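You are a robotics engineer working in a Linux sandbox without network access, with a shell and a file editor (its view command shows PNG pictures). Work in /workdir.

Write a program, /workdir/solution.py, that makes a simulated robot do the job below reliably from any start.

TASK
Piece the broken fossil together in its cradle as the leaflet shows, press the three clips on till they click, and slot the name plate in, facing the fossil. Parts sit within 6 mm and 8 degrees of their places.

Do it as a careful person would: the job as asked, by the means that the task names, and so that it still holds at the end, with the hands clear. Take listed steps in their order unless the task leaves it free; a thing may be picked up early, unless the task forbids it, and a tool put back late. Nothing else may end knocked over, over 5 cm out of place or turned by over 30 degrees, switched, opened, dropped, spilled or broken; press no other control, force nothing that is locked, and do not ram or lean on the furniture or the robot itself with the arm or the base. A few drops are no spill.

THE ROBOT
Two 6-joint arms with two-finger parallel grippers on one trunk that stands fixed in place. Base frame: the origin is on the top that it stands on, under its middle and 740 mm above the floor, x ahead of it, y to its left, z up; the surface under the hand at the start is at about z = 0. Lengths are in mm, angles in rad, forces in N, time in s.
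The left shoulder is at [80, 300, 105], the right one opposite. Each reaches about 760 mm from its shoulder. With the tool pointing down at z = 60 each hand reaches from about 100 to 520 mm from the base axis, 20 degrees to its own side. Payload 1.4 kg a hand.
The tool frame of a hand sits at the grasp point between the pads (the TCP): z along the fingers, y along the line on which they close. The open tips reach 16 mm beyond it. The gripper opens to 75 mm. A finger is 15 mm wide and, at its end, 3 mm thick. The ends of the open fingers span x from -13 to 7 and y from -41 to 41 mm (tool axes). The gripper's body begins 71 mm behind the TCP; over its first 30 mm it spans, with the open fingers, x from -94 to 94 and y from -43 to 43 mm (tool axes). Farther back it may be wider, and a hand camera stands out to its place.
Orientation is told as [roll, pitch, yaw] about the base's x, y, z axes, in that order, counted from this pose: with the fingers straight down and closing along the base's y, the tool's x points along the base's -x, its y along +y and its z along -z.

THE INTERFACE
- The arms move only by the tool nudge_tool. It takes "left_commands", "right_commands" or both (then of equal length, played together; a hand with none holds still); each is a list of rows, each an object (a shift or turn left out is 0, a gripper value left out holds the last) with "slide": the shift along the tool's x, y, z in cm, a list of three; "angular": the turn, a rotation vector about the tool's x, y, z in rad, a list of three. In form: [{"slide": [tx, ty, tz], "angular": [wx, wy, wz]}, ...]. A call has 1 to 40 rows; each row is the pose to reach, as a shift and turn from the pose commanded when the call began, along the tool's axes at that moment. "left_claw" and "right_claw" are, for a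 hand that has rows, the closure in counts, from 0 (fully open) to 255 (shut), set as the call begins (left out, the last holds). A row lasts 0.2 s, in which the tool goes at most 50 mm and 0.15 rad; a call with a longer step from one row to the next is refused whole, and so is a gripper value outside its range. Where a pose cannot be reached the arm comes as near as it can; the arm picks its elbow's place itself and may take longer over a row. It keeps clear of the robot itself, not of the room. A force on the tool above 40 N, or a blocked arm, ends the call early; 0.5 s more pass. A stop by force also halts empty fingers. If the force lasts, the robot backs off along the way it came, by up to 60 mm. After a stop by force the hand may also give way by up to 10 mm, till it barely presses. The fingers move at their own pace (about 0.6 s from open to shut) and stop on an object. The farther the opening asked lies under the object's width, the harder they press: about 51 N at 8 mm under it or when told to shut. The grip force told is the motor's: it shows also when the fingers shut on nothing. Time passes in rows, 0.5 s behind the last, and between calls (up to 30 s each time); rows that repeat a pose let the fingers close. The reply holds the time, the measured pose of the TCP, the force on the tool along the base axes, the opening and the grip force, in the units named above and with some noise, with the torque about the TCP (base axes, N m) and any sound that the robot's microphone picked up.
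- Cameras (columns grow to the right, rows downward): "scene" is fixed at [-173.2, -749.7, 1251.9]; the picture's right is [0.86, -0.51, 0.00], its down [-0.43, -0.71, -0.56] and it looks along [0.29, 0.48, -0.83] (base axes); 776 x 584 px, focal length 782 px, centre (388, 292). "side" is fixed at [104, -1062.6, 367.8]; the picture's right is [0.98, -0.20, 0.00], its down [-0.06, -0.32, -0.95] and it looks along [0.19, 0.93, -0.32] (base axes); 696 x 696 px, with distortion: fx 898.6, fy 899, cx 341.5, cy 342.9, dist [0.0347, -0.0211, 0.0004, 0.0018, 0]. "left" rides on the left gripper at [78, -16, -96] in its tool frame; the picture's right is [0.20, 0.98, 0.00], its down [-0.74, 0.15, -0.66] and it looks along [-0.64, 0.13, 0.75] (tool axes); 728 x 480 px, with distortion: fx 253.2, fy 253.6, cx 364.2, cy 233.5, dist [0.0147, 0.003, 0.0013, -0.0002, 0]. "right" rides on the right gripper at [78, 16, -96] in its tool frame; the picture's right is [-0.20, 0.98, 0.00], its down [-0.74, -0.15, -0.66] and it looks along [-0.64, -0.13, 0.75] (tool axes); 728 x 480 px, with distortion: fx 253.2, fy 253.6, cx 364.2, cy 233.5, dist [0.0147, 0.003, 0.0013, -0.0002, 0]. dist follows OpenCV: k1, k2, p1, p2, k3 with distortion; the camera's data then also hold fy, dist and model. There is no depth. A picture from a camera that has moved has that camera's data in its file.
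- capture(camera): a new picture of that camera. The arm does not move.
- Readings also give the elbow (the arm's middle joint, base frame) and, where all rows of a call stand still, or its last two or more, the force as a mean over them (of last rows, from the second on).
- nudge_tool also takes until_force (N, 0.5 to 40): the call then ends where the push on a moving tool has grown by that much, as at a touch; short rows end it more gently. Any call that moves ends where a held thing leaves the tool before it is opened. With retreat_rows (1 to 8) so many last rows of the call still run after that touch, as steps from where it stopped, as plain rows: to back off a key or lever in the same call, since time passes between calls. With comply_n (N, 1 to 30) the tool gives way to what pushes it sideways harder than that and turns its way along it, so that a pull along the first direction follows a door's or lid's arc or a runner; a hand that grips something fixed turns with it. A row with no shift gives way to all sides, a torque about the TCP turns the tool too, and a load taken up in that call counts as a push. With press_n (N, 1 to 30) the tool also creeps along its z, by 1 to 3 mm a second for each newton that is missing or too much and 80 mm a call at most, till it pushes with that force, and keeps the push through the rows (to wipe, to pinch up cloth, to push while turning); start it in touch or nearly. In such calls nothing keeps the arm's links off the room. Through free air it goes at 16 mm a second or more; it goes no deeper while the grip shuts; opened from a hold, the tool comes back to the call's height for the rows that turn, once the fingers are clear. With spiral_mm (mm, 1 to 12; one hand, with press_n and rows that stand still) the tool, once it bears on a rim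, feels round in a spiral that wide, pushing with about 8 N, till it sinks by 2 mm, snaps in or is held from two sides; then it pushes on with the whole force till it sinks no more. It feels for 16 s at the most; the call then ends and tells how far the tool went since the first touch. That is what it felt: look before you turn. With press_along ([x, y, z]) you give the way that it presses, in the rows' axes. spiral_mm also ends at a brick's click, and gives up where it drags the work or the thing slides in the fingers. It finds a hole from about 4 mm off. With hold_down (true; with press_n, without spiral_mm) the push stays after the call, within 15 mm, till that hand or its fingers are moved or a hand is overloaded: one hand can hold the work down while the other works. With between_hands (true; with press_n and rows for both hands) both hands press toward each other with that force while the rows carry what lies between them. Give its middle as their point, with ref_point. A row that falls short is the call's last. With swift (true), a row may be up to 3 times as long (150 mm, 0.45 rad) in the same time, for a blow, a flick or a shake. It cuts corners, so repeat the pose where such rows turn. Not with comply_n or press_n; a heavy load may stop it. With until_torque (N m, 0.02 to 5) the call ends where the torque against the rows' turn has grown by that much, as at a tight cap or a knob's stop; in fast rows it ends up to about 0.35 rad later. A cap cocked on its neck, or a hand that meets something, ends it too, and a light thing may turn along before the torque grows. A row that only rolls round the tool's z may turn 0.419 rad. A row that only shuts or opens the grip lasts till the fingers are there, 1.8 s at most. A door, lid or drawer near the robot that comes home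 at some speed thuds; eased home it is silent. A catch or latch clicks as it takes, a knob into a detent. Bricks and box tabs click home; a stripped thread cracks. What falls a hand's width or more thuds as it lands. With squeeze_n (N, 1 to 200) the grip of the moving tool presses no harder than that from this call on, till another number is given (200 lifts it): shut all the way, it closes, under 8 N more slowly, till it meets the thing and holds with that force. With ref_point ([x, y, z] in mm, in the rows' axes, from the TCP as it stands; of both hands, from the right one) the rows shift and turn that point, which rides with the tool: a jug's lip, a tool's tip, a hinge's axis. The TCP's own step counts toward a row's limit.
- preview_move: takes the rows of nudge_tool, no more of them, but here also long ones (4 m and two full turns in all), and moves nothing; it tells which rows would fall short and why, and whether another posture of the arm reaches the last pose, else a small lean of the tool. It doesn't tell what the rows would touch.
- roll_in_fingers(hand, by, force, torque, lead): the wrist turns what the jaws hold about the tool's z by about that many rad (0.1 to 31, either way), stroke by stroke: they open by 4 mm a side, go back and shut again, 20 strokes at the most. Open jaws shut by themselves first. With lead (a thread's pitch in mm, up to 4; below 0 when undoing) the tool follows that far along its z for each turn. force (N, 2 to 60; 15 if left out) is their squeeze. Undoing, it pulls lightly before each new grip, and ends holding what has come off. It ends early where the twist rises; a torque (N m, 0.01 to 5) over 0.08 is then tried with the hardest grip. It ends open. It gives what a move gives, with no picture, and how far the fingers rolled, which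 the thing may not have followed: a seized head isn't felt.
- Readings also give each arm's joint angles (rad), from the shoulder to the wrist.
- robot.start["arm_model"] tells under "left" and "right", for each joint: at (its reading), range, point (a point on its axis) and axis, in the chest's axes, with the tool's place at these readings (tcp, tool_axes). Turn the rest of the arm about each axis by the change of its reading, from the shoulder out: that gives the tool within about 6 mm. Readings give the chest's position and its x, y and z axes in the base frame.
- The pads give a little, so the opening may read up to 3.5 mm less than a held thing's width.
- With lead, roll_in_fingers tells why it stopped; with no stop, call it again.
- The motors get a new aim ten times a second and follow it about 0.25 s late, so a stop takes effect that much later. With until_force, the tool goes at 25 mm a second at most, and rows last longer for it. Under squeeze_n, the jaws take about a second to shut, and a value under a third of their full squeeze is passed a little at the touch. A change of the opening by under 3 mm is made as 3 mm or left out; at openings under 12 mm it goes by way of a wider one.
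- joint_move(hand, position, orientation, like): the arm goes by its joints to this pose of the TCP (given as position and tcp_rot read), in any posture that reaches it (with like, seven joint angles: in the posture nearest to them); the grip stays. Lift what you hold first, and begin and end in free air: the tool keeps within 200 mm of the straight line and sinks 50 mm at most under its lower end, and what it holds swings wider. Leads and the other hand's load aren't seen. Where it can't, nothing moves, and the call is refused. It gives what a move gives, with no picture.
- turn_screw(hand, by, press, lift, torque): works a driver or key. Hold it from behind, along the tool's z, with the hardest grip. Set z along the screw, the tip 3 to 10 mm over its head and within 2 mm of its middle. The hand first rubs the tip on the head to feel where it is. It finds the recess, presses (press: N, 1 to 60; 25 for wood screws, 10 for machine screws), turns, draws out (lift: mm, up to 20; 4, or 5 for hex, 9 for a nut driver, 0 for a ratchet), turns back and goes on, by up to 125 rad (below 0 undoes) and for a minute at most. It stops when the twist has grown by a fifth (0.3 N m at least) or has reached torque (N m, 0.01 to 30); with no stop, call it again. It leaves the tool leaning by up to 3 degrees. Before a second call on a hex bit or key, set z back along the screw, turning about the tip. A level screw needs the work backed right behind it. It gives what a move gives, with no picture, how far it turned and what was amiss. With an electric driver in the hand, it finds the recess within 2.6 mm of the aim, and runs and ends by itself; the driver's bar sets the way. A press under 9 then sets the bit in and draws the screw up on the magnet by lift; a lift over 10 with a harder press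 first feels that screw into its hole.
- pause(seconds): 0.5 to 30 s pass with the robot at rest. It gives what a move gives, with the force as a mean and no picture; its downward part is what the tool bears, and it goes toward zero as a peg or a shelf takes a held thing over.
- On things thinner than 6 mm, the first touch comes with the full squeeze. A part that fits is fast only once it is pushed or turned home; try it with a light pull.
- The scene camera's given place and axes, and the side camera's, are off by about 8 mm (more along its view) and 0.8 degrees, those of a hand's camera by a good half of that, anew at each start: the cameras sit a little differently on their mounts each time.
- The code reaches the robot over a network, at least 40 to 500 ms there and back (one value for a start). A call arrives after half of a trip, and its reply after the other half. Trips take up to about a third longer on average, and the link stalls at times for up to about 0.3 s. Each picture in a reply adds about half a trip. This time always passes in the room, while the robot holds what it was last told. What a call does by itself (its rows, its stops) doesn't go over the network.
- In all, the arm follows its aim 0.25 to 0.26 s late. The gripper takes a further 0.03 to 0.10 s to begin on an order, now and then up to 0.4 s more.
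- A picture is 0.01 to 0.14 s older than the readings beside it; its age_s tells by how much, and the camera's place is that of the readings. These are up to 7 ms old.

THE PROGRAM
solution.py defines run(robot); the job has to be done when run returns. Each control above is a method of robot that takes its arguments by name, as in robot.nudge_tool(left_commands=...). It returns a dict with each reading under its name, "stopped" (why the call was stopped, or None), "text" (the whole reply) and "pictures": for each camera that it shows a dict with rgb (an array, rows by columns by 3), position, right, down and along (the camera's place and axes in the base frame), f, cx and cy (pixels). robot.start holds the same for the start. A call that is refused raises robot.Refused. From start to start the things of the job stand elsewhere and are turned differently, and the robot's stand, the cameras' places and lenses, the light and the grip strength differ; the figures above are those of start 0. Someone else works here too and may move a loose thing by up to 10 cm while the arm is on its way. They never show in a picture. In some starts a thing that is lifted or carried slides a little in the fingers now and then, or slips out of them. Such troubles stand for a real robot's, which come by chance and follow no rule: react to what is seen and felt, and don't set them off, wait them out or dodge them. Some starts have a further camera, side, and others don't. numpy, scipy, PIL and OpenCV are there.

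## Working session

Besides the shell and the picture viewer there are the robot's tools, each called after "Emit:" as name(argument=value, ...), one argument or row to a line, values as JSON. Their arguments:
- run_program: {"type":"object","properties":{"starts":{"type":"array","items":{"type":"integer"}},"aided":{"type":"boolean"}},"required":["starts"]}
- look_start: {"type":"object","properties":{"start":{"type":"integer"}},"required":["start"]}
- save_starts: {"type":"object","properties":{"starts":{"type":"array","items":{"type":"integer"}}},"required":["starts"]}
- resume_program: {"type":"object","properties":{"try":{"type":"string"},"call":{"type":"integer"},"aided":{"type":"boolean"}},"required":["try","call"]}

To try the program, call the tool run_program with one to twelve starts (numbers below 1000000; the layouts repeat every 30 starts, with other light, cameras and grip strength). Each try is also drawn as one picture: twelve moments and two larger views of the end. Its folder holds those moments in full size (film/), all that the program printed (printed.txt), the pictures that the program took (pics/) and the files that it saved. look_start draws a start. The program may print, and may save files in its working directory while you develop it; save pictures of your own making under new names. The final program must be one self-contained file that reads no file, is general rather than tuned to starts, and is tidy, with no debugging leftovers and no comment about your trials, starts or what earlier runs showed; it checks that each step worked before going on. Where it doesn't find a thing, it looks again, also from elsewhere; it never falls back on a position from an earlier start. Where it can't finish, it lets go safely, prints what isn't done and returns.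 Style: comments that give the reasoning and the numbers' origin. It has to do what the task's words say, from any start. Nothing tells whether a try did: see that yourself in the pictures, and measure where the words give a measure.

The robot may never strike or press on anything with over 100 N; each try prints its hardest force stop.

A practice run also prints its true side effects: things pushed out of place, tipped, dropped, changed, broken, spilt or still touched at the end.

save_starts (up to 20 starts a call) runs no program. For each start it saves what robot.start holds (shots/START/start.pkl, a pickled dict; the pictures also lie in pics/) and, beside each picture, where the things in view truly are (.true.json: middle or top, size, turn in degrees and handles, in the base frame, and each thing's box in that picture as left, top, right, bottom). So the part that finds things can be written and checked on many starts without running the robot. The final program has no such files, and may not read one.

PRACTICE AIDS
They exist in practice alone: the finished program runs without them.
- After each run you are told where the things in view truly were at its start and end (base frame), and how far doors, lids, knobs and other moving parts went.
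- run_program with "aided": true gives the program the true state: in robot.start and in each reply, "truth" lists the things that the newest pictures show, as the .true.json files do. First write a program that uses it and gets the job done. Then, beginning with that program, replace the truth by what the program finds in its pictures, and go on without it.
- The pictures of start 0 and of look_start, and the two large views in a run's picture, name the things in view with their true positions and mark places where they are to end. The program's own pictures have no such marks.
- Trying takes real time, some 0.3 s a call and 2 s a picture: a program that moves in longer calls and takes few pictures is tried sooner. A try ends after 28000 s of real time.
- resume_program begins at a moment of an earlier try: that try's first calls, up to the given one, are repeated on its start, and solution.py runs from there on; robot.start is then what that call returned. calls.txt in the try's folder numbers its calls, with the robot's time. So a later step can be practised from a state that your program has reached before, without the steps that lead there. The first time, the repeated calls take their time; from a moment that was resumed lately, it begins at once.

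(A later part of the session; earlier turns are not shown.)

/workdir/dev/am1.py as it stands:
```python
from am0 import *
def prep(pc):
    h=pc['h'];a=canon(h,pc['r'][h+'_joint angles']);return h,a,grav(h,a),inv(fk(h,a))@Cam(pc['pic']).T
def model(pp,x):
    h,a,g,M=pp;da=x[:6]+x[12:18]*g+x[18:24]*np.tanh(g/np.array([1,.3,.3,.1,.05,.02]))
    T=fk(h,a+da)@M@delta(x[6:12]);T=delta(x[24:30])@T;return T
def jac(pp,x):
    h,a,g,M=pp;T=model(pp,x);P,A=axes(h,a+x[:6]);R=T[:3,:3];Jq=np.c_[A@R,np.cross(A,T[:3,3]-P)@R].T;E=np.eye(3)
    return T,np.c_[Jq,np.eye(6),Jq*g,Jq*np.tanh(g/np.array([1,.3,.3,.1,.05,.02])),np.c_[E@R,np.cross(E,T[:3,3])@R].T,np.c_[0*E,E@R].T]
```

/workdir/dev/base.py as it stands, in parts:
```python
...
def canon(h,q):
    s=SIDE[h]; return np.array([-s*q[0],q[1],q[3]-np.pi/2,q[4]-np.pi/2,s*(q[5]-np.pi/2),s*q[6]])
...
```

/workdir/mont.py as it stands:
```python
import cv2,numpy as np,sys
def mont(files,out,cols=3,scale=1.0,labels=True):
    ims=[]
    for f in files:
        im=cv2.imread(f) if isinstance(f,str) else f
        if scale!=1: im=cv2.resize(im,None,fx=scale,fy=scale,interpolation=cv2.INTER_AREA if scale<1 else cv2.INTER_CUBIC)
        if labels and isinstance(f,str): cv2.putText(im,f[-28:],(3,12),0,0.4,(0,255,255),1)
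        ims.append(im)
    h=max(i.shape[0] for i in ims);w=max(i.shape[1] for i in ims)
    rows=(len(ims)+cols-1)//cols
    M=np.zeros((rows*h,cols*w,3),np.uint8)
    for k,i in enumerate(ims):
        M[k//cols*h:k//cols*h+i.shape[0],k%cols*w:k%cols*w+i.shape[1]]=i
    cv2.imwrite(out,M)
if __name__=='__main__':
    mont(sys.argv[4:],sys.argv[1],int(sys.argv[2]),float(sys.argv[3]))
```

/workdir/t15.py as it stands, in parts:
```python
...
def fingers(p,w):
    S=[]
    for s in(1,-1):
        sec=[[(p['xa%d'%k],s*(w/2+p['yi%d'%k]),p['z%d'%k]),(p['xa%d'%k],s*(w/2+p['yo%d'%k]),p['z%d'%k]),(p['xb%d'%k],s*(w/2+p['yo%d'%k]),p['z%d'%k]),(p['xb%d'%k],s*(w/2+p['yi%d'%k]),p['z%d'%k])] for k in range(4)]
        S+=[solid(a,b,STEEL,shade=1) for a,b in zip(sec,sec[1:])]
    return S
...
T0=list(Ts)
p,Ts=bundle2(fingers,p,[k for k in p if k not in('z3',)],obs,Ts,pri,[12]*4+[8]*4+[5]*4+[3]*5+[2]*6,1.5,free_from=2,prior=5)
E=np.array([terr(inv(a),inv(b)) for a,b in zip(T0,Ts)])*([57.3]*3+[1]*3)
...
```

Emit:
run_program(
  starts=[1,3,4,7,8,10,12,15,19,22,24,27],
  aided=true,
)

```text
start 1: the program ran to its end; ended at 49 s after 36 calls; force stops 0; side effects: none; picture: runs/010_start1/film.png
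truly, at the start (base frame, mm): fossil cradle middle [302.0, -71.0, 18.0], turned -161.0 degrees; fossil piece middle [308.0, 198.0, 20.0], turned -18.0 degrees; fossil piece middle [234.0, -334.0, 20.0], turned -136.0 degrees; fossil piece middle [409.0, 276.0, 20.0], turned -58.0 degrees; fossil piece middle [240.0, 182.0, 20.0], turned -101.0 degrees; fossil piece middle [428.0, -297.0, 20.0], turned -100.0 degrees; fossil piece middle [223.0, 265.0, 20.0], turned 93.0 degrees; fossil piece middle [426.0, 197.0, 21.0], turned 94.0 degrees; fossil piece middle [304.0, -356.0, 20.0], turned 113.0 degrees; fossil piece middle [328.0, 281.0, 20.0], turned -107.0 degrees; name plate middle [425.0, -385.0, 32.0], turned -90.0 degrees; bridge clip middle [403.0, -206.0, 6.0], turned 88.0 degrees; bridge clip middle [310.0, -441.0, 21.0], turned 5.0 degrees; bridge clip middle [236.0, -473.0, 6.0], turned 74.0 degrees; clip board middle [330.0, -335.0, 9.0], turned -90.0 degrees; shard board middle [325.0, 230.0, 6.0], turned -93.0 degrees
truly, at the end (base frame, mm): fossil cradle middle [302.0, -71.0, 18.0], turned -161.0 degrees; fossil piece middle [308.0, 198.0, 20.0], turned -18.0 degrees; fossil piece middle [234.0, -334.0, 20.0], turned -136.0 degrees; fossil piece middle [409.0, 276.0, 20.0], turned -58.0 degrees; fossil piece middle [240.0, 182.0, 20.0], turned -101.0 degrees; fossil piece middle [428.0, -297.0, 20.0], turned -100.0 degrees; fossil piece middle [223.0, 265.0, 20.0], turned 93.0 degrees; fossil piece middle [426.0, 197.0, 21.0], turned 94.0 degrees; fossil piece middle [304.0, -356.0, 20.0], turned 113.0 degrees; fossil piece middle [328.0, 281.0, 20.0], turned -107.0 degrees; name plate middle [425.0, -385.0, 32.0], turned -90.0 degrees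; bridge clip middle [403.0, -206.0, 6.0], turned 88.0 degrees; bridge clip middle [310.0, -441.0, 21.0], turned 5.0 degrees; bridge clip middle [236.0, -473.0, 6.0], turned 74.0 degrees; clip board middle [330.0, -335.0, 9.0], turned -90.0 degrees; shard board middle [325.0, 230.0, 6.0], turned -93.0 degrees

start 3: the program ran to its end; ended at 52 s after 36 calls; force stops 0; side effects: none; picture: runs/010_start3/film.png
truly, at the start (base frame, mm): fossil cradle middle [296.0, -171.0, 18.0], turned -155.0 degrees; fossil piece middle [305.0, 93.0, 20.0], turned 175.0 degrees; fossil piece middle [242.0, -414.0, 20.0], turned -111.0 degrees; fossil piece middle [412.0, 165.0, 20.0], turned -151.0 degrees; fossil piece middle [237.0, 206.0, 20.0], turned 122.0 degrees; fossil piece middle [388.0, -389.0, 20.0], turned 177.0 degrees; fossil piece middle [229.0, 137.0, 20.0], turned 176.0 degrees; fossil piece middle [385.0, 54.0, 20.0], turned -91.0 degrees; fossil piece middle [305.0, -411.0, 20.0], turned -157.0 degrees; fossil piece middle [317.0, 165.0, 20.0], turned -111.0 degrees; name plate middle [417.0, -524.0, 32.0], turned -91.0 degrees; bridge clip middle [217.0, -526.0, 15.0], turned 8.0 degrees; bridge clip middle [227.0, -608.0, 6.0], turned -97.0 degrees; bridge clip middle [356.0, -549.0, 15.0], turned -99.0 degrees; clip board middle [323.0, -471.0, 9.0], turned -91.0 degrees; shard board middle [310.0, 115.0, 6.0], turned -97.0 degrees
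truly, at the end (base frame, mm): fossil cradle middle [296.0, -171.0, 18.0], turned -155.0 degrees; fossil piece middle [305.0, 93.0, 20.0], turned 175.0 degrees; fossil piece middle [242.0, -414.0, 20.0], turned -111.0 degrees; fossil piece middle [412.0, 165.0, 20.0], turned -151.0 degrees; fossil piece middle [237.0, 206.0, 20.0], turned 122.0 degrees; fossil piece middle [388.0, -389.0, 20.0], turned 177.0 degrees; fossil piece middle [229.0, 137.0, 20.0], turned 176.0 degrees; fossil piece middle [385.0, 54.0, 20.0], turned -91.0 degrees; fossil piece middle [305.0, -411.0, 20.0], turned -157.0 degrees; fossil piece middle [317.0, 165.0, 20.0], turned -111.0 degrees; name plate middle [417.0, -524.0, 32.0], turned -91.0 degrees; bridge clip middle [217.0, -526.0, 15.0], turned 8.0 degrees; bridge clip middle [227.0, -608.0, 6.0], turned -97.0 degrees; bridge clip middle [356.0, -549.0, 15.0], turned -99.0 degrees; clip board middle [323.0, -471.0, 9.0], turned -91.0 degrees; shard board middle [310.0, 115.0, 6.0], turned -97.0 degrees
STOP stopped in row 2 (left hand): the arm was blocked; the commanded pose is now the measured one []

start 4: the program ran to its end; ended at 50 s after 36 calls; force stops 0; side effects: none; picture: runs/010_start4/film.png
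truly, at the start (base frame, mm): fossil cradle middle [278.0, 103.0, 18.0], turned -154.0 degrees; fossil piece middle [308.0, 315.0, 20.0], turned 63.0 degrees; fossil piece middle [332.0, -264.0, 20.0], turned 58.0 degrees; fossil piece middle [380.0, 442.0, 20.0], turned 138.0 degrees; fossil piece middle [235.0, 330.0, 20.0], turned -79.0 degrees; fossil piece middle [411.0, -178.0, 20.0], turned -72.0 degrees; fossil piece middle [253.0, 415.0, 20.0], turned -127.0 degrees; fossil piece middle [402.0, 330.0, 20.0], turned 133.0 degrees; fossil piece middle [331.0, -199.0, 20.0], turned -66.0 degrees; fossil piece middle [314.0, 420.0, 20.0], turned 177.0 degrees; name plate middle [425.0, -285.0, 32.0], turned -90.0 degrees; bridge clip middle [276.0, -348.0, 21.0], turned 131.0 degrees; bridge clip middle [153.0, -174.0, 6.0], turned -175.0 degrees; bridge clip middle [462.0, -265.0, 21.0], turned -162.0 degrees; clip board middle [330.0, -235.0, 9.0], turned -90.0 degrees; shard board middle [337.0, 368.0, 6.0], turned -89.0 degrees
truly, at the end (base frame, mm): fossil cradle middle [278.0, 103.0, 18.0], turned -154.0 degrees; fossil piece middle [308.0, 315.0, 20.0], turned 63.0 degrees; fossil piece middle [332.0, -264.0, 20.0], turned 58.0 degrees; fossil piece middle [380.0, 442.0, 20.0], turned 138.0 degrees; fossil piece middle [235.0, 330.0, 20.0], turned -79.0 degrees; fossil piece middle [411.0, -178.0, 20.0], turned -72.0 degrees; fossil piece middle [253.0, 415.0, 20.0], turned -127.0 degrees; fossil piece middle [402.0, 330.0, 20.0], turned 133.0 degrees; fossil piece middle [331.0, -199.0, 20.0], turned -66.0 degrees; fossil piece middle [314.0, 420.0, 20.0], turned 177.0 degrees; name plate middle [425.0, -285.0, 32.0], turned -90.0 degrees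; bridge clip middle [276.0, -348.0, 21.0], turned 131.0 degrees; bridge clip middle [153.0, -174.0, 6.0], turned -175.0 degrees; bridge clip middle [462.0, -265.0, 21.0], turned -162.0 degrees; shard board middle [337.0, 368.0, 6.0], turned -89.0 degrees; clip board middle [330.0, -235.0, 9.0], turned -90.0 degrees

start 7: the program ran to its end; ended at 56 s after 36 calls; force stops 0; side effects: none; picture: runs/010_start7/film.png
truly, at the start (base frame, mm): fossil cradle middle [385.0, -128.0, 18.0], turned -96.0 degrees; fossil piece middle [275.0, 252.0, 20.0], turned -94.0 degrees; fossil piece middle [234.0, -357.0, 20.0], turned 60.0 degrees; fossil piece middle [437.0, 246.0, 20.0], turned 0.0 degrees; fossil piece middle [258.0, 117.0, 20.0], turned 20.0 degrees; fossil piece middle [412.0, -371.0, 20.0], turned -69.0 degrees; fossil piece middle [222.0, 270.0, 20.0], turned -178.0 degrees; fossil piece middle [411.0, 133.0, 20.0], turned 73.0 degrees; fossil piece middle [330.0, -375.0, 20.0], turned -63.0 degrees; fossil piece middle [343.0, 220.0, 20.0], turned -20.0 degrees; name plate middle [432.0, -476.0, 32.0], turned -87.0 degrees; bridge clip middle [230.0, -515.0, 21.0], turned -55.0 degrees; bridge clip middle [354.0, -434.0, 15.0], turned 86.0 degrees; bridge clip middle [391.0, -520.0, 21.0], turned -159.0 degrees; shard board middle [321.0, 188.0, 6.0], turned -98.0 degrees; clip board middle [335.0, -432.0, 9.0], turned -87.0 degrees
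truly, at the end (base frame, mm): fossil cradle middle [385.0, -128.0, 18.0], turned -96.0 degrees; fossil piece middle [275.0, 252.0, 20.0], turned -94.0 degrees; fossil piece middle [234.0, -357.0, 20.0], turned 60.0 degrees; fossil piece middle [437.0, 246.0, 20.0], turned 0.0 degrees; fossil piece middle [258.0, 117.0, 20.0], turned 20.0 degrees; fossil piece middle [412.0, -371.0, 20.0], turned -69.0 degrees; fossil piece middle [222.0, 270.0, 20.0], turned -178.0 degrees; fossil piece middle [411.0, 133.0, 20.0], turned 73.0 degrees; fossil piece middle [330.0, -375.0, 20.0], turned -63.0 degrees; fossil piece middle [343.0, 220.0, 20.0], turned -20.0 degrees; name plate middle [432.0, -476.0, 32.0], turned -87.0 degrees; bridge clip middle [230.0, -515.0, 21.0], turned -55.0 degrees; bridge clip middle [354.0, -434.0, 15.0], turned 86.0 degrees; bridge clip middle [391.0, -520.0, 21.0], turned -159.0 degrees; clip board middle [335.0, -432.0, 9.0], turned -87.0 degrees; shard board middle [321.0, 188.0, 6.0], turned -98.0 degrees

start 8: the program ran to its end; ended at 48 s after 36 calls; force stops 0; side effects: none; picture: runs/010_start8/film.png
truly, at the start (base frame, mm): fossil cradle middle [238.0, -143.0, 18.0], turned 167.0 degrees; fossil piece middle [135.0, 130.0, 16.0], turned -114.0 degrees; fossil piece middle [202.0, -382.0, 20.0], turned -105.0 degrees; fossil piece middle [329.0, 197.0, 20.0], turned -114.0 degrees; fossil piece middle [198.0, 112.0, 20.0], turned -98.0 degrees; fossil piece middle [354.0, -346.0, 20.0], turned 35.0 degrees; fossil piece middle [135.0, 242.0, 11.0], turned 12.0 degrees; fossil piece middle [324.0, 89.0, 20.0], turned 64.0 degrees; fossil piece middle [283.0, -374.0, 20.0], turned -61.0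 degrees; fossil piece middle [211.0, 222.0, 20.0], turned 161.0 degrees; name plate middle [387.0, -473.0, 32.0], turned -85.0 degrees; bridge clip middle [210.0, -447.0, 15.0], turned -94.0 degrees; bridge clip middle [285.0, -553.0, 21.0], turned -13.0 degrees; bridge clip middle [311.0, -444.0, 15.0], turned -119.0 degrees; clip board middle [288.0, -430.0, 9.0], turned -85.0 degrees; shard board middle [280.0, 165.0, 6.0], turned -90.0 degrees
truly, at the end (base frame, mm): fossil cradle middle [238.0, -143.0, 18.0], turned 167.0 degrees; fossil piece middle [135.0, 130.0, 16.0], turned -114.0 degrees; fossil piece middle [202.0, -382.0, 20.0], turned -105.0 degrees; fossil piece middle [329.0, 197.0, 20.0], turned -114.0 degrees; fossil piece middle [198.0, 112.0, 20.0], turned -98.0 degrees; fossil piece middle [354.0, -346.0, 20.0], turned 35.0 degrees; fossil piece middle [135.0, 242.0, 11.0], turned 12.0 degrees; fossil piece middle [324.0, 89.0, 20.0], turned 64.0 degrees; fossil piece middle [283.0, -374.0, 20.0], turned -61.0 degrees; fossil piece middle [211.0, 222.0, 20.0], turned 161.0 degrees; name plate middle [387.0, -473.0, 32.0], turned -85.0 degrees; bridge clip middle [210.0, -447.0, 15.0], turned -94.0 degrees; bridge clip middle [285.0, -553.0, 21.0], turned -13.0 degrees; bridge clip middle [311.0, -444.0, 15.0], turned -119.0 degrees; clip board middle [288.0, -430.0, 9.0], turned -85.0 degrees; shard board middle [280.0, 165.0, 6.0], turned -90.0 degrees

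start 10: the program ran to its end; ended at 63 s after 36 calls; force stops 0; side effects: none; picture: runs/010_start10/film.png
truly, at the start (base frame, mm): fossil cradle middle [286.0, -215.0, 18.0], turned -4.0 degrees; fossil piece middle [403.0, 204.0, 20.0], turned 5.0 degrees; fossil piece middle [223.0, -447.0, 20.0], turned -95.0 degrees; fossil piece middle [341.0, 236.0, 20.0], turned 12.0 degrees; fossil piece middle [235.0, 77.0, 20.0], turned 15.0 degrees; fossil piece middle [404.0, -371.0, 20.0], turned -69.0 degrees; fossil piece middle [226.0, 199.0, 20.0], turned -154.0 degrees; fossil piece middle [324.0, 75.0, 21.0], turned -2.0 degrees; fossil piece middle [305.0, -368.0, 20.0], turned 118.0 degrees; fossil piece middle [340.0, 169.0, 20.0], turned 140.0 degrees; name plate middle [423.0, -477.0, 32.0], turned -87.0 degrees; bridge clip middle [232.0, -527.0, 21.0], turned 7.0 degrees; bridge clip middle [291.0, -479.0, 25.0], turned -177.0 degrees; bridge clip middle [351.0, -519.0, 15.0], turned 93.0 degrees; clip board middle [326.0, -432.0, 9.0], turned -87.0 degrees; shard board middle [336.0, 158.0, 6.0], turned -86.0 degrees
truly, at the end (base frame, mm): fossil cradle middle [286.0, -215.0, 18.0], turned -4.0 degrees; fossil piece middle [403.0, 204.0, 20.0], turned 5.0 degrees; fossil piece middle [223.0, -447.0, 20.0], turned -95.0 degrees; fossil piece middle [341.0, 236.0, 20.0], turned 12.0 degrees; fossil piece middle [235.0, 77.0, 20.0], turned 15.0 degrees; fossil piece middle [404.0, -371.0, 20.0], turned -69.0 degrees; fossil piece middle [226.0, 199.0, 20.0], turned -154.0 degrees; fossil piece middle [324.0, 75.0, 21.0], turned -2.0 degrees; fossil piece middle [305.0, -368.0, 20.0], turned 118.0 degrees; fossil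 piece middle [340.0, 169.0, 20.0], turned 140.0 degrees; name plate middle [423.0, -477.0, 32.0], turned -87.0 degrees; bridge clip middle [232.0, -527.0, 21.0], turned 7.0 degrees; bridge clip middle [291.0, -479.0, 25.0], turned -177.0 degrees; bridge clip middle [351.0, -519.0, 15.0], turned 93.0 degrees; clip board middle [326.0, -432.0, 9.0], turned -87.0 degrees; shard board middle [336.0, 158.0, 6.0], turned -86.0 degrees

start 12: the program ran to its end; ended at 45 s after 36 calls; force stops 0; side effects: none; picture: runs/010_start12/film.png
truly, at the start (base frame, mm): fossil cradle middle [269.0, 43.0, 18.0], turned 11.0 degrees; fossil piece middle [321.0, 227.0, 20.0], turned -80.0 degrees; fossil piece middle [236.0, -262.0, 20.0], turned -35.0 degrees; fossil piece middle [404.0, 328.0, 20.0], turned -57.0 degrees; fossil piece middle [217.0, 223.0, 20.0], turned 10.0 degrees; fossil piece middle [401.0, -285.0, 20.0], turned -70.0 degrees; fossil piece middle [218.0, 357.0, 20.0], turned -25.0 degrees; fossil piece middle [383.0, 257.0, 20.0], turned 84.0 degrees; fossil piece middle [301.0, -287.0, 20.0], turned 67.0 degrees; fossil piece middle [323.0, 330.0, 20.0], turned -106.0 degrees; name plate middle [417.0, -391.0, 32.0], turned -88.0 degrees; bridge clip middle [189.0, -383.0, 21.0], turned -88.0 degrees; bridge clip middle [316.0, -456.0, 21.0], turned -15.0 degrees; bridge clip middle [490.0, -383.0, 6.0], turned 10.0 degrees; shard board middle [321.0, 279.0, 6.0], turned -92.0 degrees; clip board middle [321.0, -344.0, 9.0], turned -88.0 degrees
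truly, at the end (base frame, mm): fossil cradle middle [269.0, 43.0, 18.0], turned 11.0 degrees; fossil piece middle [321.0, 227.0, 20.0], turned -80.0 degrees; fossil piece middle [236.0, -262.0, 20.0], turned -35.0 degrees; fossil piece middle [404.0, 328.0, 20.0], turned -57.0 degrees; fossil piece middle [217.0, 223.0, 20.0], turned 10.0 degrees; fossil piece middle [401.0, -285.0, 20.0], turned -70.0 degrees; fossil piece middle [218.0, 357.0, 20.0], turned -25.0 degrees; fossil piece middle [383.0, 257.0, 20.0], turned 84.0 degrees; fossil piece middle [301.0, -287.0, 20.0], turned 67.0 degrees; fossil piece middle [323.0, 330.0, 20.0], turned -106.0 degrees; name plate middle [417.0, -391.0, 32.0], turned -88.0 degrees; bridge clip middle [189.0, -383.0, 21.0], turned -88.0 degrees; bridge clip middle [316.0, -456.0, 21.0], turned -15.0 degrees; bridge clip middle [490.0, -383.0, 6.0], turned 10.0 degrees; clip board middle [321.0, -344.0, 9.0], turned -88.0 degrees; shard board middle [321.0, 279.0, 6.0], turned -92.0 degrees

start 15: the program ran to its end; ended at 46 s after 36 calls; force stops 0; side effects: none; picture: runs/010_start15/film.png
truly, at the start (base frame, mm): fossil cradle middle [274.0, -162.0, 18.0], turned -10.0 degrees; fossil piece middle [246.0, 178.0, 20.0], turned 173.0 degrees; fossil piece middle [239.0, -355.0, 20.0], turned 86.0 degrees; fossil piece middle [390.0, 226.0, 20.0], turned -153.0 degrees; fossil piece middle [239.0, 102.0, 20.0], turned -22.0 degrees; fossil piece middle [416.0, -319.0, 20.0], turned -150.0 degrees; fossil piece middle [218.0, 238.0, 20.0], turned -121.0 degrees; fossil piece middle [310.0, 258.0, 20.0], turned 88.0 degrees; fossil piece middle [334.0, -335.0, 20.0], turned -66.0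 degrees; fossil piece middle [321.0, 161.0, 20.0], turned 16.0 degrees; name plate middle [430.0, -442.0, 32.0], turned -90.0 degrees; bridge clip middle [200.0, -417.0, 21.0], turned -116.0 degrees; bridge clip middle [297.0, -452.0, 15.0], turned 161.0 degrees; bridge clip middle [345.0, -488.0, 21.0], turned 157.0 degrees; shard board middle [306.0, 200.0, 6.0], turned -83.0 degrees; clip board middle [335.0, -392.0, 9.0], turned -90.0 degrees
truly, at the end (base frame, mm): fossil cradle middle [274.0, -162.0, 18.0], turned -10.0 degrees; fossil piece middle [246.0, 178.0, 20.0], turned 173.0 degrees; fossil piece middle [239.0, -355.0, 20.0], turned 86.0 degrees; fossil piece middle [390.0, 226.0, 20.0], turned -153.0 degrees; fossil piece middle [239.0, 102.0, 20.0], turned -22.0 degrees; fossil piece middle [416.0, -319.0, 20.0], turned -150.0 degrees; fossil piece middle [218.0, 238.0, 20.0], turned -121.0 degrees; fossil piece middle [310.0, 258.0, 20.0], turned 88.0 degrees; fossil piece middle [334.0, -335.0, 20.0], turned -66.0 degrees; fossil piece middle [321.0, 161.0, 20.0], turned 16.0 degrees; name plate middle [430.0, -442.0, 32.0], turned -90.0 degrees; bridge clip middle [200.0, -417.0, 21.0], turned -116.0 degrees; bridge clip middle [297.0, -452.0, 15.0], turned 161.0 degrees; bridge clip middle [345.0, -488.0, 21.0], turned 157.0 degrees; clip board middle [335.0, -392.0, 9.0], turned -90.0 degrees; shard board middle [306.0, 200.0, 6.0], turned -83.0 degrees

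start 19: the program ran to its end; ended at 61 s after 36 calls; force stops 0; side effects: none; picture: runs/010_start19/film.png
truly, at the start (base frame, mm): fossil cradle middle [285.0, -98.0, 18.0], turned -13.0 degrees; fossil piece middle [339.0, 111.0, 20.0], turned -76.0 degrees; fossil piece middle [230.0, -420.0, 20.0], turned 135.0 degrees; fossil piece middle [401.0, 238.0, 20.0], turned 66.0 degrees; fossil piece middle [236.0, 82.0, 20.0], turned -125.0 degrees; fossil piece middle [412.0, -406.0, 20.0], turned -120.0 degrees; fossil piece middle [253.0, 210.0, 20.0], turned -126.0 degrees; fossil piece middle [420.0, 115.0, 20.0], turned -82.0 degrees; fossil piece middle [300.0, -471.0, 20.0], turned 161.0 degrees; fossil piece middle [335.0, 214.0, 20.0], turned -102.0 degrees; name plate middle [425.0, -485.0, 32.0], turned -90.0 degrees; bridge clip middle [208.0, -496.0, 21.0], turned -137.0 degrees; bridge clip middle [363.0, -504.0, 15.0], turned -103.0 degrees; bridge clip middle [195.0, -300.0, 6.0], turned 93.0 degrees; clip board middle [330.0, -435.0, 9.0], turned -90.0 degrees; shard board middle [337.0, 163.0, 6.0], turned -88.0 degrees
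truly, at the end (base frame, mm): fossil cradle middle [285.0, -98.0, 18.0], turned -13.0 degrees; fossil piece middle [339.0, 111.0, 20.0], turned -76.0 degrees; fossil piece middle [230.0, -420.0, 20.0], turned 135.0 degrees; fossil piece middle [401.0, 238.0, 20.0], turned 66.0 degrees; fossil piece middle [236.0, 82.0, 20.0], turned -125.0 degrees; fossil piece middle [412.0, -406.0, 20.0], turned -120.0 degrees; fossil piece middle [253.0, 210.0, 20.0], turned -126.0 degrees; fossil piece middle [420.0, 115.0, 20.0], turned -82.0 degrees; fossil piece middle [300.0, -471.0, 20.0], turned 161.0 degrees; fossil piece middle [335.0, 214.0, 20.0], turned -102.0 degrees; name plate middle [425.0, -485.0, 32.0], turned -90.0 degrees; bridge clip middle [208.0, -496.0, 21.0], turned -137.0 degrees; bridge clip middle [363.0, -504.0, 15.0], turned -103.0 degrees; bridge clip middle [195.0, -300.0, 6.0], turned 93.0 degrees; clip board middle [330.0, -435.0, 9.0], turned -90.0 degrees; shard board middle [337.0, 163.0, 6.0], turned -88.0 degrees

start 22: the program ran to its end; ended at 53 s after 36 calls; force stops 0; side effects: none; picture: runs/010_start22/film.png
truly, at the start (base frame, mm): fossil cradle middle [315.0, 30.0, 18.0], turned 179.0 degrees; fossil piece middle [411.0, 379.0, 11.0], turned 33.0 degrees; fossil piece middle [233.0, -280.0, 20.0], turned -102.0 degrees; fossil piece middle [263.0, 289.0, 20.0], turned 128.0 degrees; fossil piece middle [318.0, 171.0, 20.0], turned 120.0 degrees; fossil piece middle [361.0, -280.0, 20.0], turned -126.0 degrees; fossil piece middle [208.0, 377.0, 11.0], turned -1.0 degrees; fossil piece middle [441.0, 209.0, 20.0], turned 74.0 degrees; fossil piece middle [296.0, -286.0, 20.0], turned -3.0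 degrees; fossil piece middle [420.0, 285.0, 20.0], turned 27.0 degrees; name plate middle [423.0, -360.0, 32.0], turned -82.0 degrees; bridge clip middle [347.0, -369.0, 15.0], turned 172.0 degrees; bridge clip middle [300.0, -379.0, 15.0], turned -5.0 degrees; bridge clip middle [458.0, -362.0, 21.0], turned 172.0 degrees; shard board middle [346.0, 230.0, 6.0], turned -90.0 degrees; clip board middle [322.0, -324.0, 9.0], turned -82.0 degrees
truly, at the end (base frame, mm): fossil cradle middle [315.0, 30.0, 18.0], turned 179.0 degrees; fossil piece middle [411.0, 379.0, 11.0], turned 33.0 degrees; fossil piece middle [233.0, -280.0, 20.0], turned -102.0 degrees; fossil piece middle [263.0, 289.0, 20.0], turned 128.0 degrees; fossil piece middle [318.0, 171.0, 20.0], turned 120.0 degrees; fossil piece middle [361.0, -280.0, 20.0], turned -126.0 degrees; fossil piece middle [208.0, 377.0, 11.0], turned -1.0 degrees; fossil piece middle [441.0, 209.0, 20.0], turned 74.0 degrees; fossil piece middle [296.0, -286.0, 20.0], turned -3.0 degrees; fossil piece middle [420.0, 285.0, 20.0], turned 27.0 degrees; name plate middle [423.0, -360.0, 32.0], turned -82.0 degrees; bridge clip middle [347.0, -369.0, 15.0], turned 172.0 degrees; bridge clip middle [300.0, -379.0, 15.0], turned -5.0 degrees; bridge clip middle [458.0, -362.0, 21.0], turned 172.0 degrees; clip board middle [322.0, -324.0, 9.0], turned -82.0 degrees; shard board middle [346.0, 230.0, 6.0], turned -90.0 degrees

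start 24: the program ran to its end; ended at 49 s after 36 calls; force stops 0; side effects: none; picture: runs/010_start24/film.png
truly, at the start (base frame, mm): fossil cradle middle [305.0, -125.0, 18.0], turned -53.0 degrees; fossil piece middle [325.0, 109.0, 20.0], turned -9.0 degrees; fossil piece middle [482.0, -560.0, 11.0], turned 147.0 degrees; fossil piece middle [358.0, 266.0, 20.0], turned -179.0 degrees; fossil piece middle [217.0, 143.0, 20.0], turned 83.0 degrees; fossil piece middle [411.0, -378.0, 20.0], turned -72.0 degrees; fossil piece middle [401.0, 193.0, 20.0], turned 64.0 degrees; fossil piece middle [397.0, 109.0, 20.0], turned 140.0 degrees; fossil piece middle [288.0, -423.0, 20.0], turned -169.0 degrees; fossil piece middle [319.0, 168.0, 20.0], turned -75.0 degrees; name plate middle [425.0, -485.0, 32.0], turned -90.0 degrees; bridge clip middle [345.0, -587.0, 6.0], turned -68.0 degrees; bridge clip middle [228.0, -349.0, 21.0], turned 107.0 degrees; bridge clip middle [343.0, -416.0, 15.0], turned 2.0 degrees; clip board middle [330.0, -435.0, 9.0], turned -90.0 degrees; shard board middle [321.0, 177.0, 6.0], turned -85.0 degrees
truly, at the end (base frame, mm): fossil cradle middle [305.0, -125.0, 18.0], turned -53.0 degrees; fossil piece middle [325.0, 109.0, 20.0], turned -9.0 degrees; fossil piece middle [482.0, -560.0, 11.0], turned 147.0 degrees; fossil piece middle [358.0, 266.0, 20.0], turned -179.0 degrees; fossil piece middle [217.0, 143.0, 20.0], turned 83.0 degrees; fossil piece middle [411.0, -378.0, 20.0], turned -72.0 degrees; fossil piece middle [401.0, 193.0, 20.0], turned 64.0 degrees; fossil piece middle [397.0, 109.0, 20.0], turned 140.0 degrees; fossil piece middle [288.0, -423.0, 20.0], turned -169.0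 degrees; fossil piece middle [319.0, 168.0, 20.0], turned -75.0 degrees; name plate middle [425.0, -485.0, 32.0], turned -90.0 degrees; bridge clip middle [345.0, -587.0, 6.0], turned -68.0 degrees; bridge clip middle [228.0, -349.0, 21.0], turned 107.0 degrees; bridge clip middle [343.0, -416.0, 15.0], turned 2.0 degrees; clip board middle [330.0, -435.0, 9.0], turned -90.0 degrees; shard board middle [321.0, 177.0, 6.0], turned -85.0 degrees

start 27: the program ran to its end; ended at 51 s after 36 calls; force stops 0; side effects: none; picture: runs/010_start27/film.png
truly, at the start (base frame, mm): fossil cradle middle [338.0, -185.0, 18.0], turned -90.0 degrees; fossil piece middle [330.0, 29.0, 20.0], turned -5.0 degrees; fossil piece middle [393.0, -543.0, 20.0], turned 78.0 degrees; fossil piece middle [472.0, 246.0, 11.0], turned 70.0 degrees; fossil piece middle [248.0, 62.0, 20.0], turned -98.0 degrees; fossil piece middle [246.0, -453.0, 20.0], turned 5.0 degrees; fossil piece middle [281.0, 195.0, 20.0], turned -137.0 degrees; fossil piece middle [420.0, 50.0, 20.0], turned 76.0 degrees; fossil piece middle [318.0, -566.0, 20.0], turned -105.0 degrees; fossil piece middle [433.0, 163.0, 21.0], turned -151.0 degrees; name plate middle [425.0, -535.0, 32.0], turned -90.0 degrees; bridge clip middle [453.0, -365.0, 16.0], turned -91.0 degrees; bridge clip middle [360.0, -490.0, 15.0], turned 101.0 degrees; bridge clip middle [195.0, -591.0, 6.0], turned -149.0 degrees; clip board middle [330.0, -485.0, 9.0], turned -90.0 degrees; shard board middle [330.0, 115.0, 6.0], turned -90.0 degrees
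truly, at the end (base frame, mm): fossil cradle middle [338.0, -185.0, 18.0], turned -90.0 degrees; fossil piece middle [330.0, 29.0, 20.0], turned -5.0 degrees; fossil piece middle [393.0, -543.0, 20.0], turned 78.0 degrees; fossil piece middle [472.0, 246.0, 11.0], turned 70.0 degrees; fossil piece middle [248.0, 62.0, 20.0], turned -98.0 degrees; fossil piece middle [246.0, -453.0, 20.0], turned 5.0 degrees; fossil piece middle [281.0, 195.0, 20.0], turned -137.0 degrees; fossil piece middle [420.0, 50.0, 20.0], turned 76.0 degrees; fossil piece middle [318.0, -566.0, 20.0], turned -105.0 degrees; fossil piece middle [433.0, 163.0, 21.0], turned -151.0 degrees; name plate middle [425.0, -535.0, 32.0], turned -90.0 degrees; bridge clip middle [453.0, -365.0, 16.0], turned -91.0 degrees; bridge clip middle [360.0, -490.0, 15.0], turned 101.0 degrees; bridge clip middle [195.0, -591.0, 6.0], turned -149.0 degrees; clip board middle [330.0, -485.0, 9.0], turned -90.0 degrees; shard board middle [330.0, 115.0, 6.0], turned -90.0 degrees
```

```bash
cd /workdir; cat > t26.py <<'E'
import sys;sys.path.insert(0,'dev')
from am1 import *
st,log=pickle.load(open('runs/010_start3/rec.pkl','rb'))
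print(st['left_position'],st['left_tcp_rot'])
for k,(n,kw,r) in enumerate(log):
    if n=='nudge_tool' and 'left_commands' in kw: print(k,len(kw['left_commands']),r['time_s'],r['left_position'],canon('left',r['left_joint angles']),r['left_contact_force'],r['stopped'])
import glob
E=[]
for f in sorted(glob.glob('runs/010*/rec.pkl')):
    st,log=pickle.load(open(f,'rb'));print(f[9:17],st['left_position'],st['right_position'],end=';')
E
python t26.py
```

```text
[398.3, 296.1, 112.4] [-0.007, 0.016, 0.0]
0 7 2.1 [360.8, 88.7, 119.9] [-0.588  0.557 -0.44  -0.121 -0.004  0.183] [-2.4, 1.7, -2.0] None
2 15 6.2 [319.8, 50.7, 149.0] [-0.571  0.183  0.005 -0.259 -0.18   1.969] [1.3, -1.2, -0.2] None
4 6 8.4 [371.4, 210.4, 148.3] [ 0.021 -0.058  0.338 -0.442 -0.361  2.007] [0.5, -0.3, 0.5] None
6 5 10.5 [291.8, 201.1, 149.8] [ 0.026 -0.169  0.431 -0.267 -0.4    1.571] [1.2, 0.6, -0.7] None
8 5 12.6 [280.3, 248.7, 150.4] [ 0.162 -0.4    0.555 -0.267 -0.286  1.943] [0.4, -0.1, 1.8] None
10 23 18.3 [330.6, 407.6, 150.6] [ 0.215  0.213 -0.063 -0.096  0.077 -0.915] [-0.3, -0.4, 0.1] None
12 7 20.9 [319.9, 429.4, 139.2] [ 0.094  0.047  0.269 -0.272  0.396 -1.482] [1.1, 0.8, 0.1] None
14 11 24.1 [221.8, 450.2, 129.1] [ 0.478  0.106  0.216 -0.093  0.195 -0.667] [0.2, -0.5, 0.0] None
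16 3 25.6 [213.8, 445.8, 133.1] [ 0.489  0.059  0.242 -0.087  0.178 -0.681] [1.2, -0.4, 0.3] stopped in row 2 (left hand): the arm was blocked; the commanded pose is now the measured one
start1/r [398.4, 296.5, 110.5] [399.2, -296.5, 117.2];start10/ [398.2, 296.5, 112.2] [232.4, -500.8, 118.3];start12/ [398.8, 296.8, 112.7] [398.1, -296.7, 119.7];start15/ [398.2, 296.5, 114.2] [249.4, -486.9, 119.4];start19/ [396.9, 297.0, 112.1] [260.0, -476.0, 117.6];start22/ [397.7, 296.4, 106.7] [399.7, -296.5, 116.7];start24/ [398.9, 296.0, 112.3] [266.6, -469.5, 118.1];start27/ [399.2, 296.5, 112.3] [176.7, -532.0, 118.6];start3/r [398.3, 296.1, 112.4] [398.2, -295.9, 119.1];start4/r [397.1, 296.7, 118.2] [399.5, -296.2, 119.1];start7/r [397.0, 296.6, 112.1] [398.6, -296.4, 118.7];start8/r [397.0, 296.2, 110.2] [240.0, -492.9, 116.0];
```

```bash
cd /workdir; sed -e 's/for k in range(4)\]/for k in range(3)]/' -e 's/^p=dict(z0.*/p=dict(z0=15,xa0=6,xb0=-6,yi0=0,yo0=2.8,z1=-11,xa1=6,xb1=-29,yi1=.6,yo1=7.4,z2=-45,xa2=6,xb2=-55,yi2=3,yo2=21)/' -e "s/not in('z3',)/not in('z2','z1')/" -e "s/fi.pkl/fi3.pkl/" t15.py > t27.py; python t27.py; python - <<'E'
import pickle,numpy as np
np.set_printoptions(precision=2,suppress=True,linewidth=200)
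for k,x in pickle.load(open('/workdir/armx.pkl','rb')).items(): print(k[0][4:],k[1][0],x[:6]*57.3,x[12:18]*57.3,x[18:24]*57.3,x[24:27]*57.3,x[27:30])
E
```

```text
[[0.2025, -0.7384, -0.6432, 78.2594], [0.9793, 0.1529, 0.1329, -16.1846], [0.0002, -0.6568, 0.7541, -97.1056], [0.0, 0.0, 0.0, 1.0]] [0.406 0.41  0.194]
[[-0.2029, -0.7384, -0.6432, 78.1553], [0.9792, -0.1533, -0.133, 16.1505], [-0.0004, -0.6568, 0.7541, -95.9878], [0.0, 0.0, 0.0, 1.0]] [0.721 0.68  0.159]
0.13 11755 {'z0': 16.11, 'xa0': 5.27, 'xb0': -6.5, 'yi0': -0.14, 'yo0': 2.67, 'z1': -11.0, 'xa1': 5.31, 'xb1': -30.79, 'yi1': 0.7, 'yo1': 7.59, 'z2': -45.0, 'xa2': 4.59, 'xb2': -56.06, 'yi2': 2.94, 'yo2': 22.56}
[ 0.01   0.043  0.009  0.386 -1.144  1.92 ] [0.174 0.131 0.241 2.461 2.621 4.754]
[[-0.005  0.021  0.192  0.321 -0.083  1.644]
 [-0.026 -0.122  0.082  0.652  0.164  0.881]
 [ 0.081  0.071 -0.011 -0.219 -0.63   2.62 ]
 [-0.067 -0.032  0.002  0.117 -0.269  1.563]
 [-0.003  0.085 -0.042 -0.701 -0.741  2.265]
 [-0.053 -0.127  0.157  0.384  0.317  1.037]]
[0.9  0.96 0.97 0.97 0.98 0.98 0.99 0.99 0.99 0.99 0.99 0.99 0.99 1.   1.   1.  ]
start0 l [ 3.06  0.43  1.34  3.58 -0.09 -0.19] [ 0.    0.05 -0.1   0.72  1.04  1.91] [0. 0. 0. 0. 0. 0.] [-0.48 -1.21 -2.7 ] [ 4.93  1.98 -2.28]
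start0 r [ 0.64 -0.04  0.62 -3.4   2.98 -0.23] [ 0.    0.08 -0.02  0.52  1.1   0.88] [ 0. -0.  0.  0.  0.  0.] [-0.22 -1.09 -1.37] [-1.68 -1.62 -0.07]
start17 l [ 0.09  0.38  1.69 -1.45 -0.32  0.25] [ 0.    0.05 -0.15  0.65  1.07  2.29] [ 0.  0.  0.  0. -0.  0.] [-0.19 -1.37 -0.29] [ 0.58  0.88 -1.72]
start17 r [ 1.75 -0.23  1.26 -4.1  -1.33 -2.94] [ 0.    0.04 -0.02  0.38  0.83  0.55] [ 0. -0.  0.  0.  0.  0.] [ 0.06 -1.03 -1.49] [-2.7   0.89  1.05]
start6 l [ 0.44  0.39  1.72 -0.4  -0.73  2.19] [ 0.    0.03 -0.19  0.62  0.52  1.43] [ 0.  0.  0. -0.  0.  0.] [ 0.33 -0.88 -0.28] [ 1.19  3.38 -0.96]
start6 r [-2.77 -0.49  1.84  3.53 -1.24  3.17] [ 0.    0.05 -0.12  0.91  0.88 -0.49] [ 0.  0.  0.  0.  0. -0.] [ 0.02 -0.7   3.04] [ 4.81  0.36 -3.63]
```

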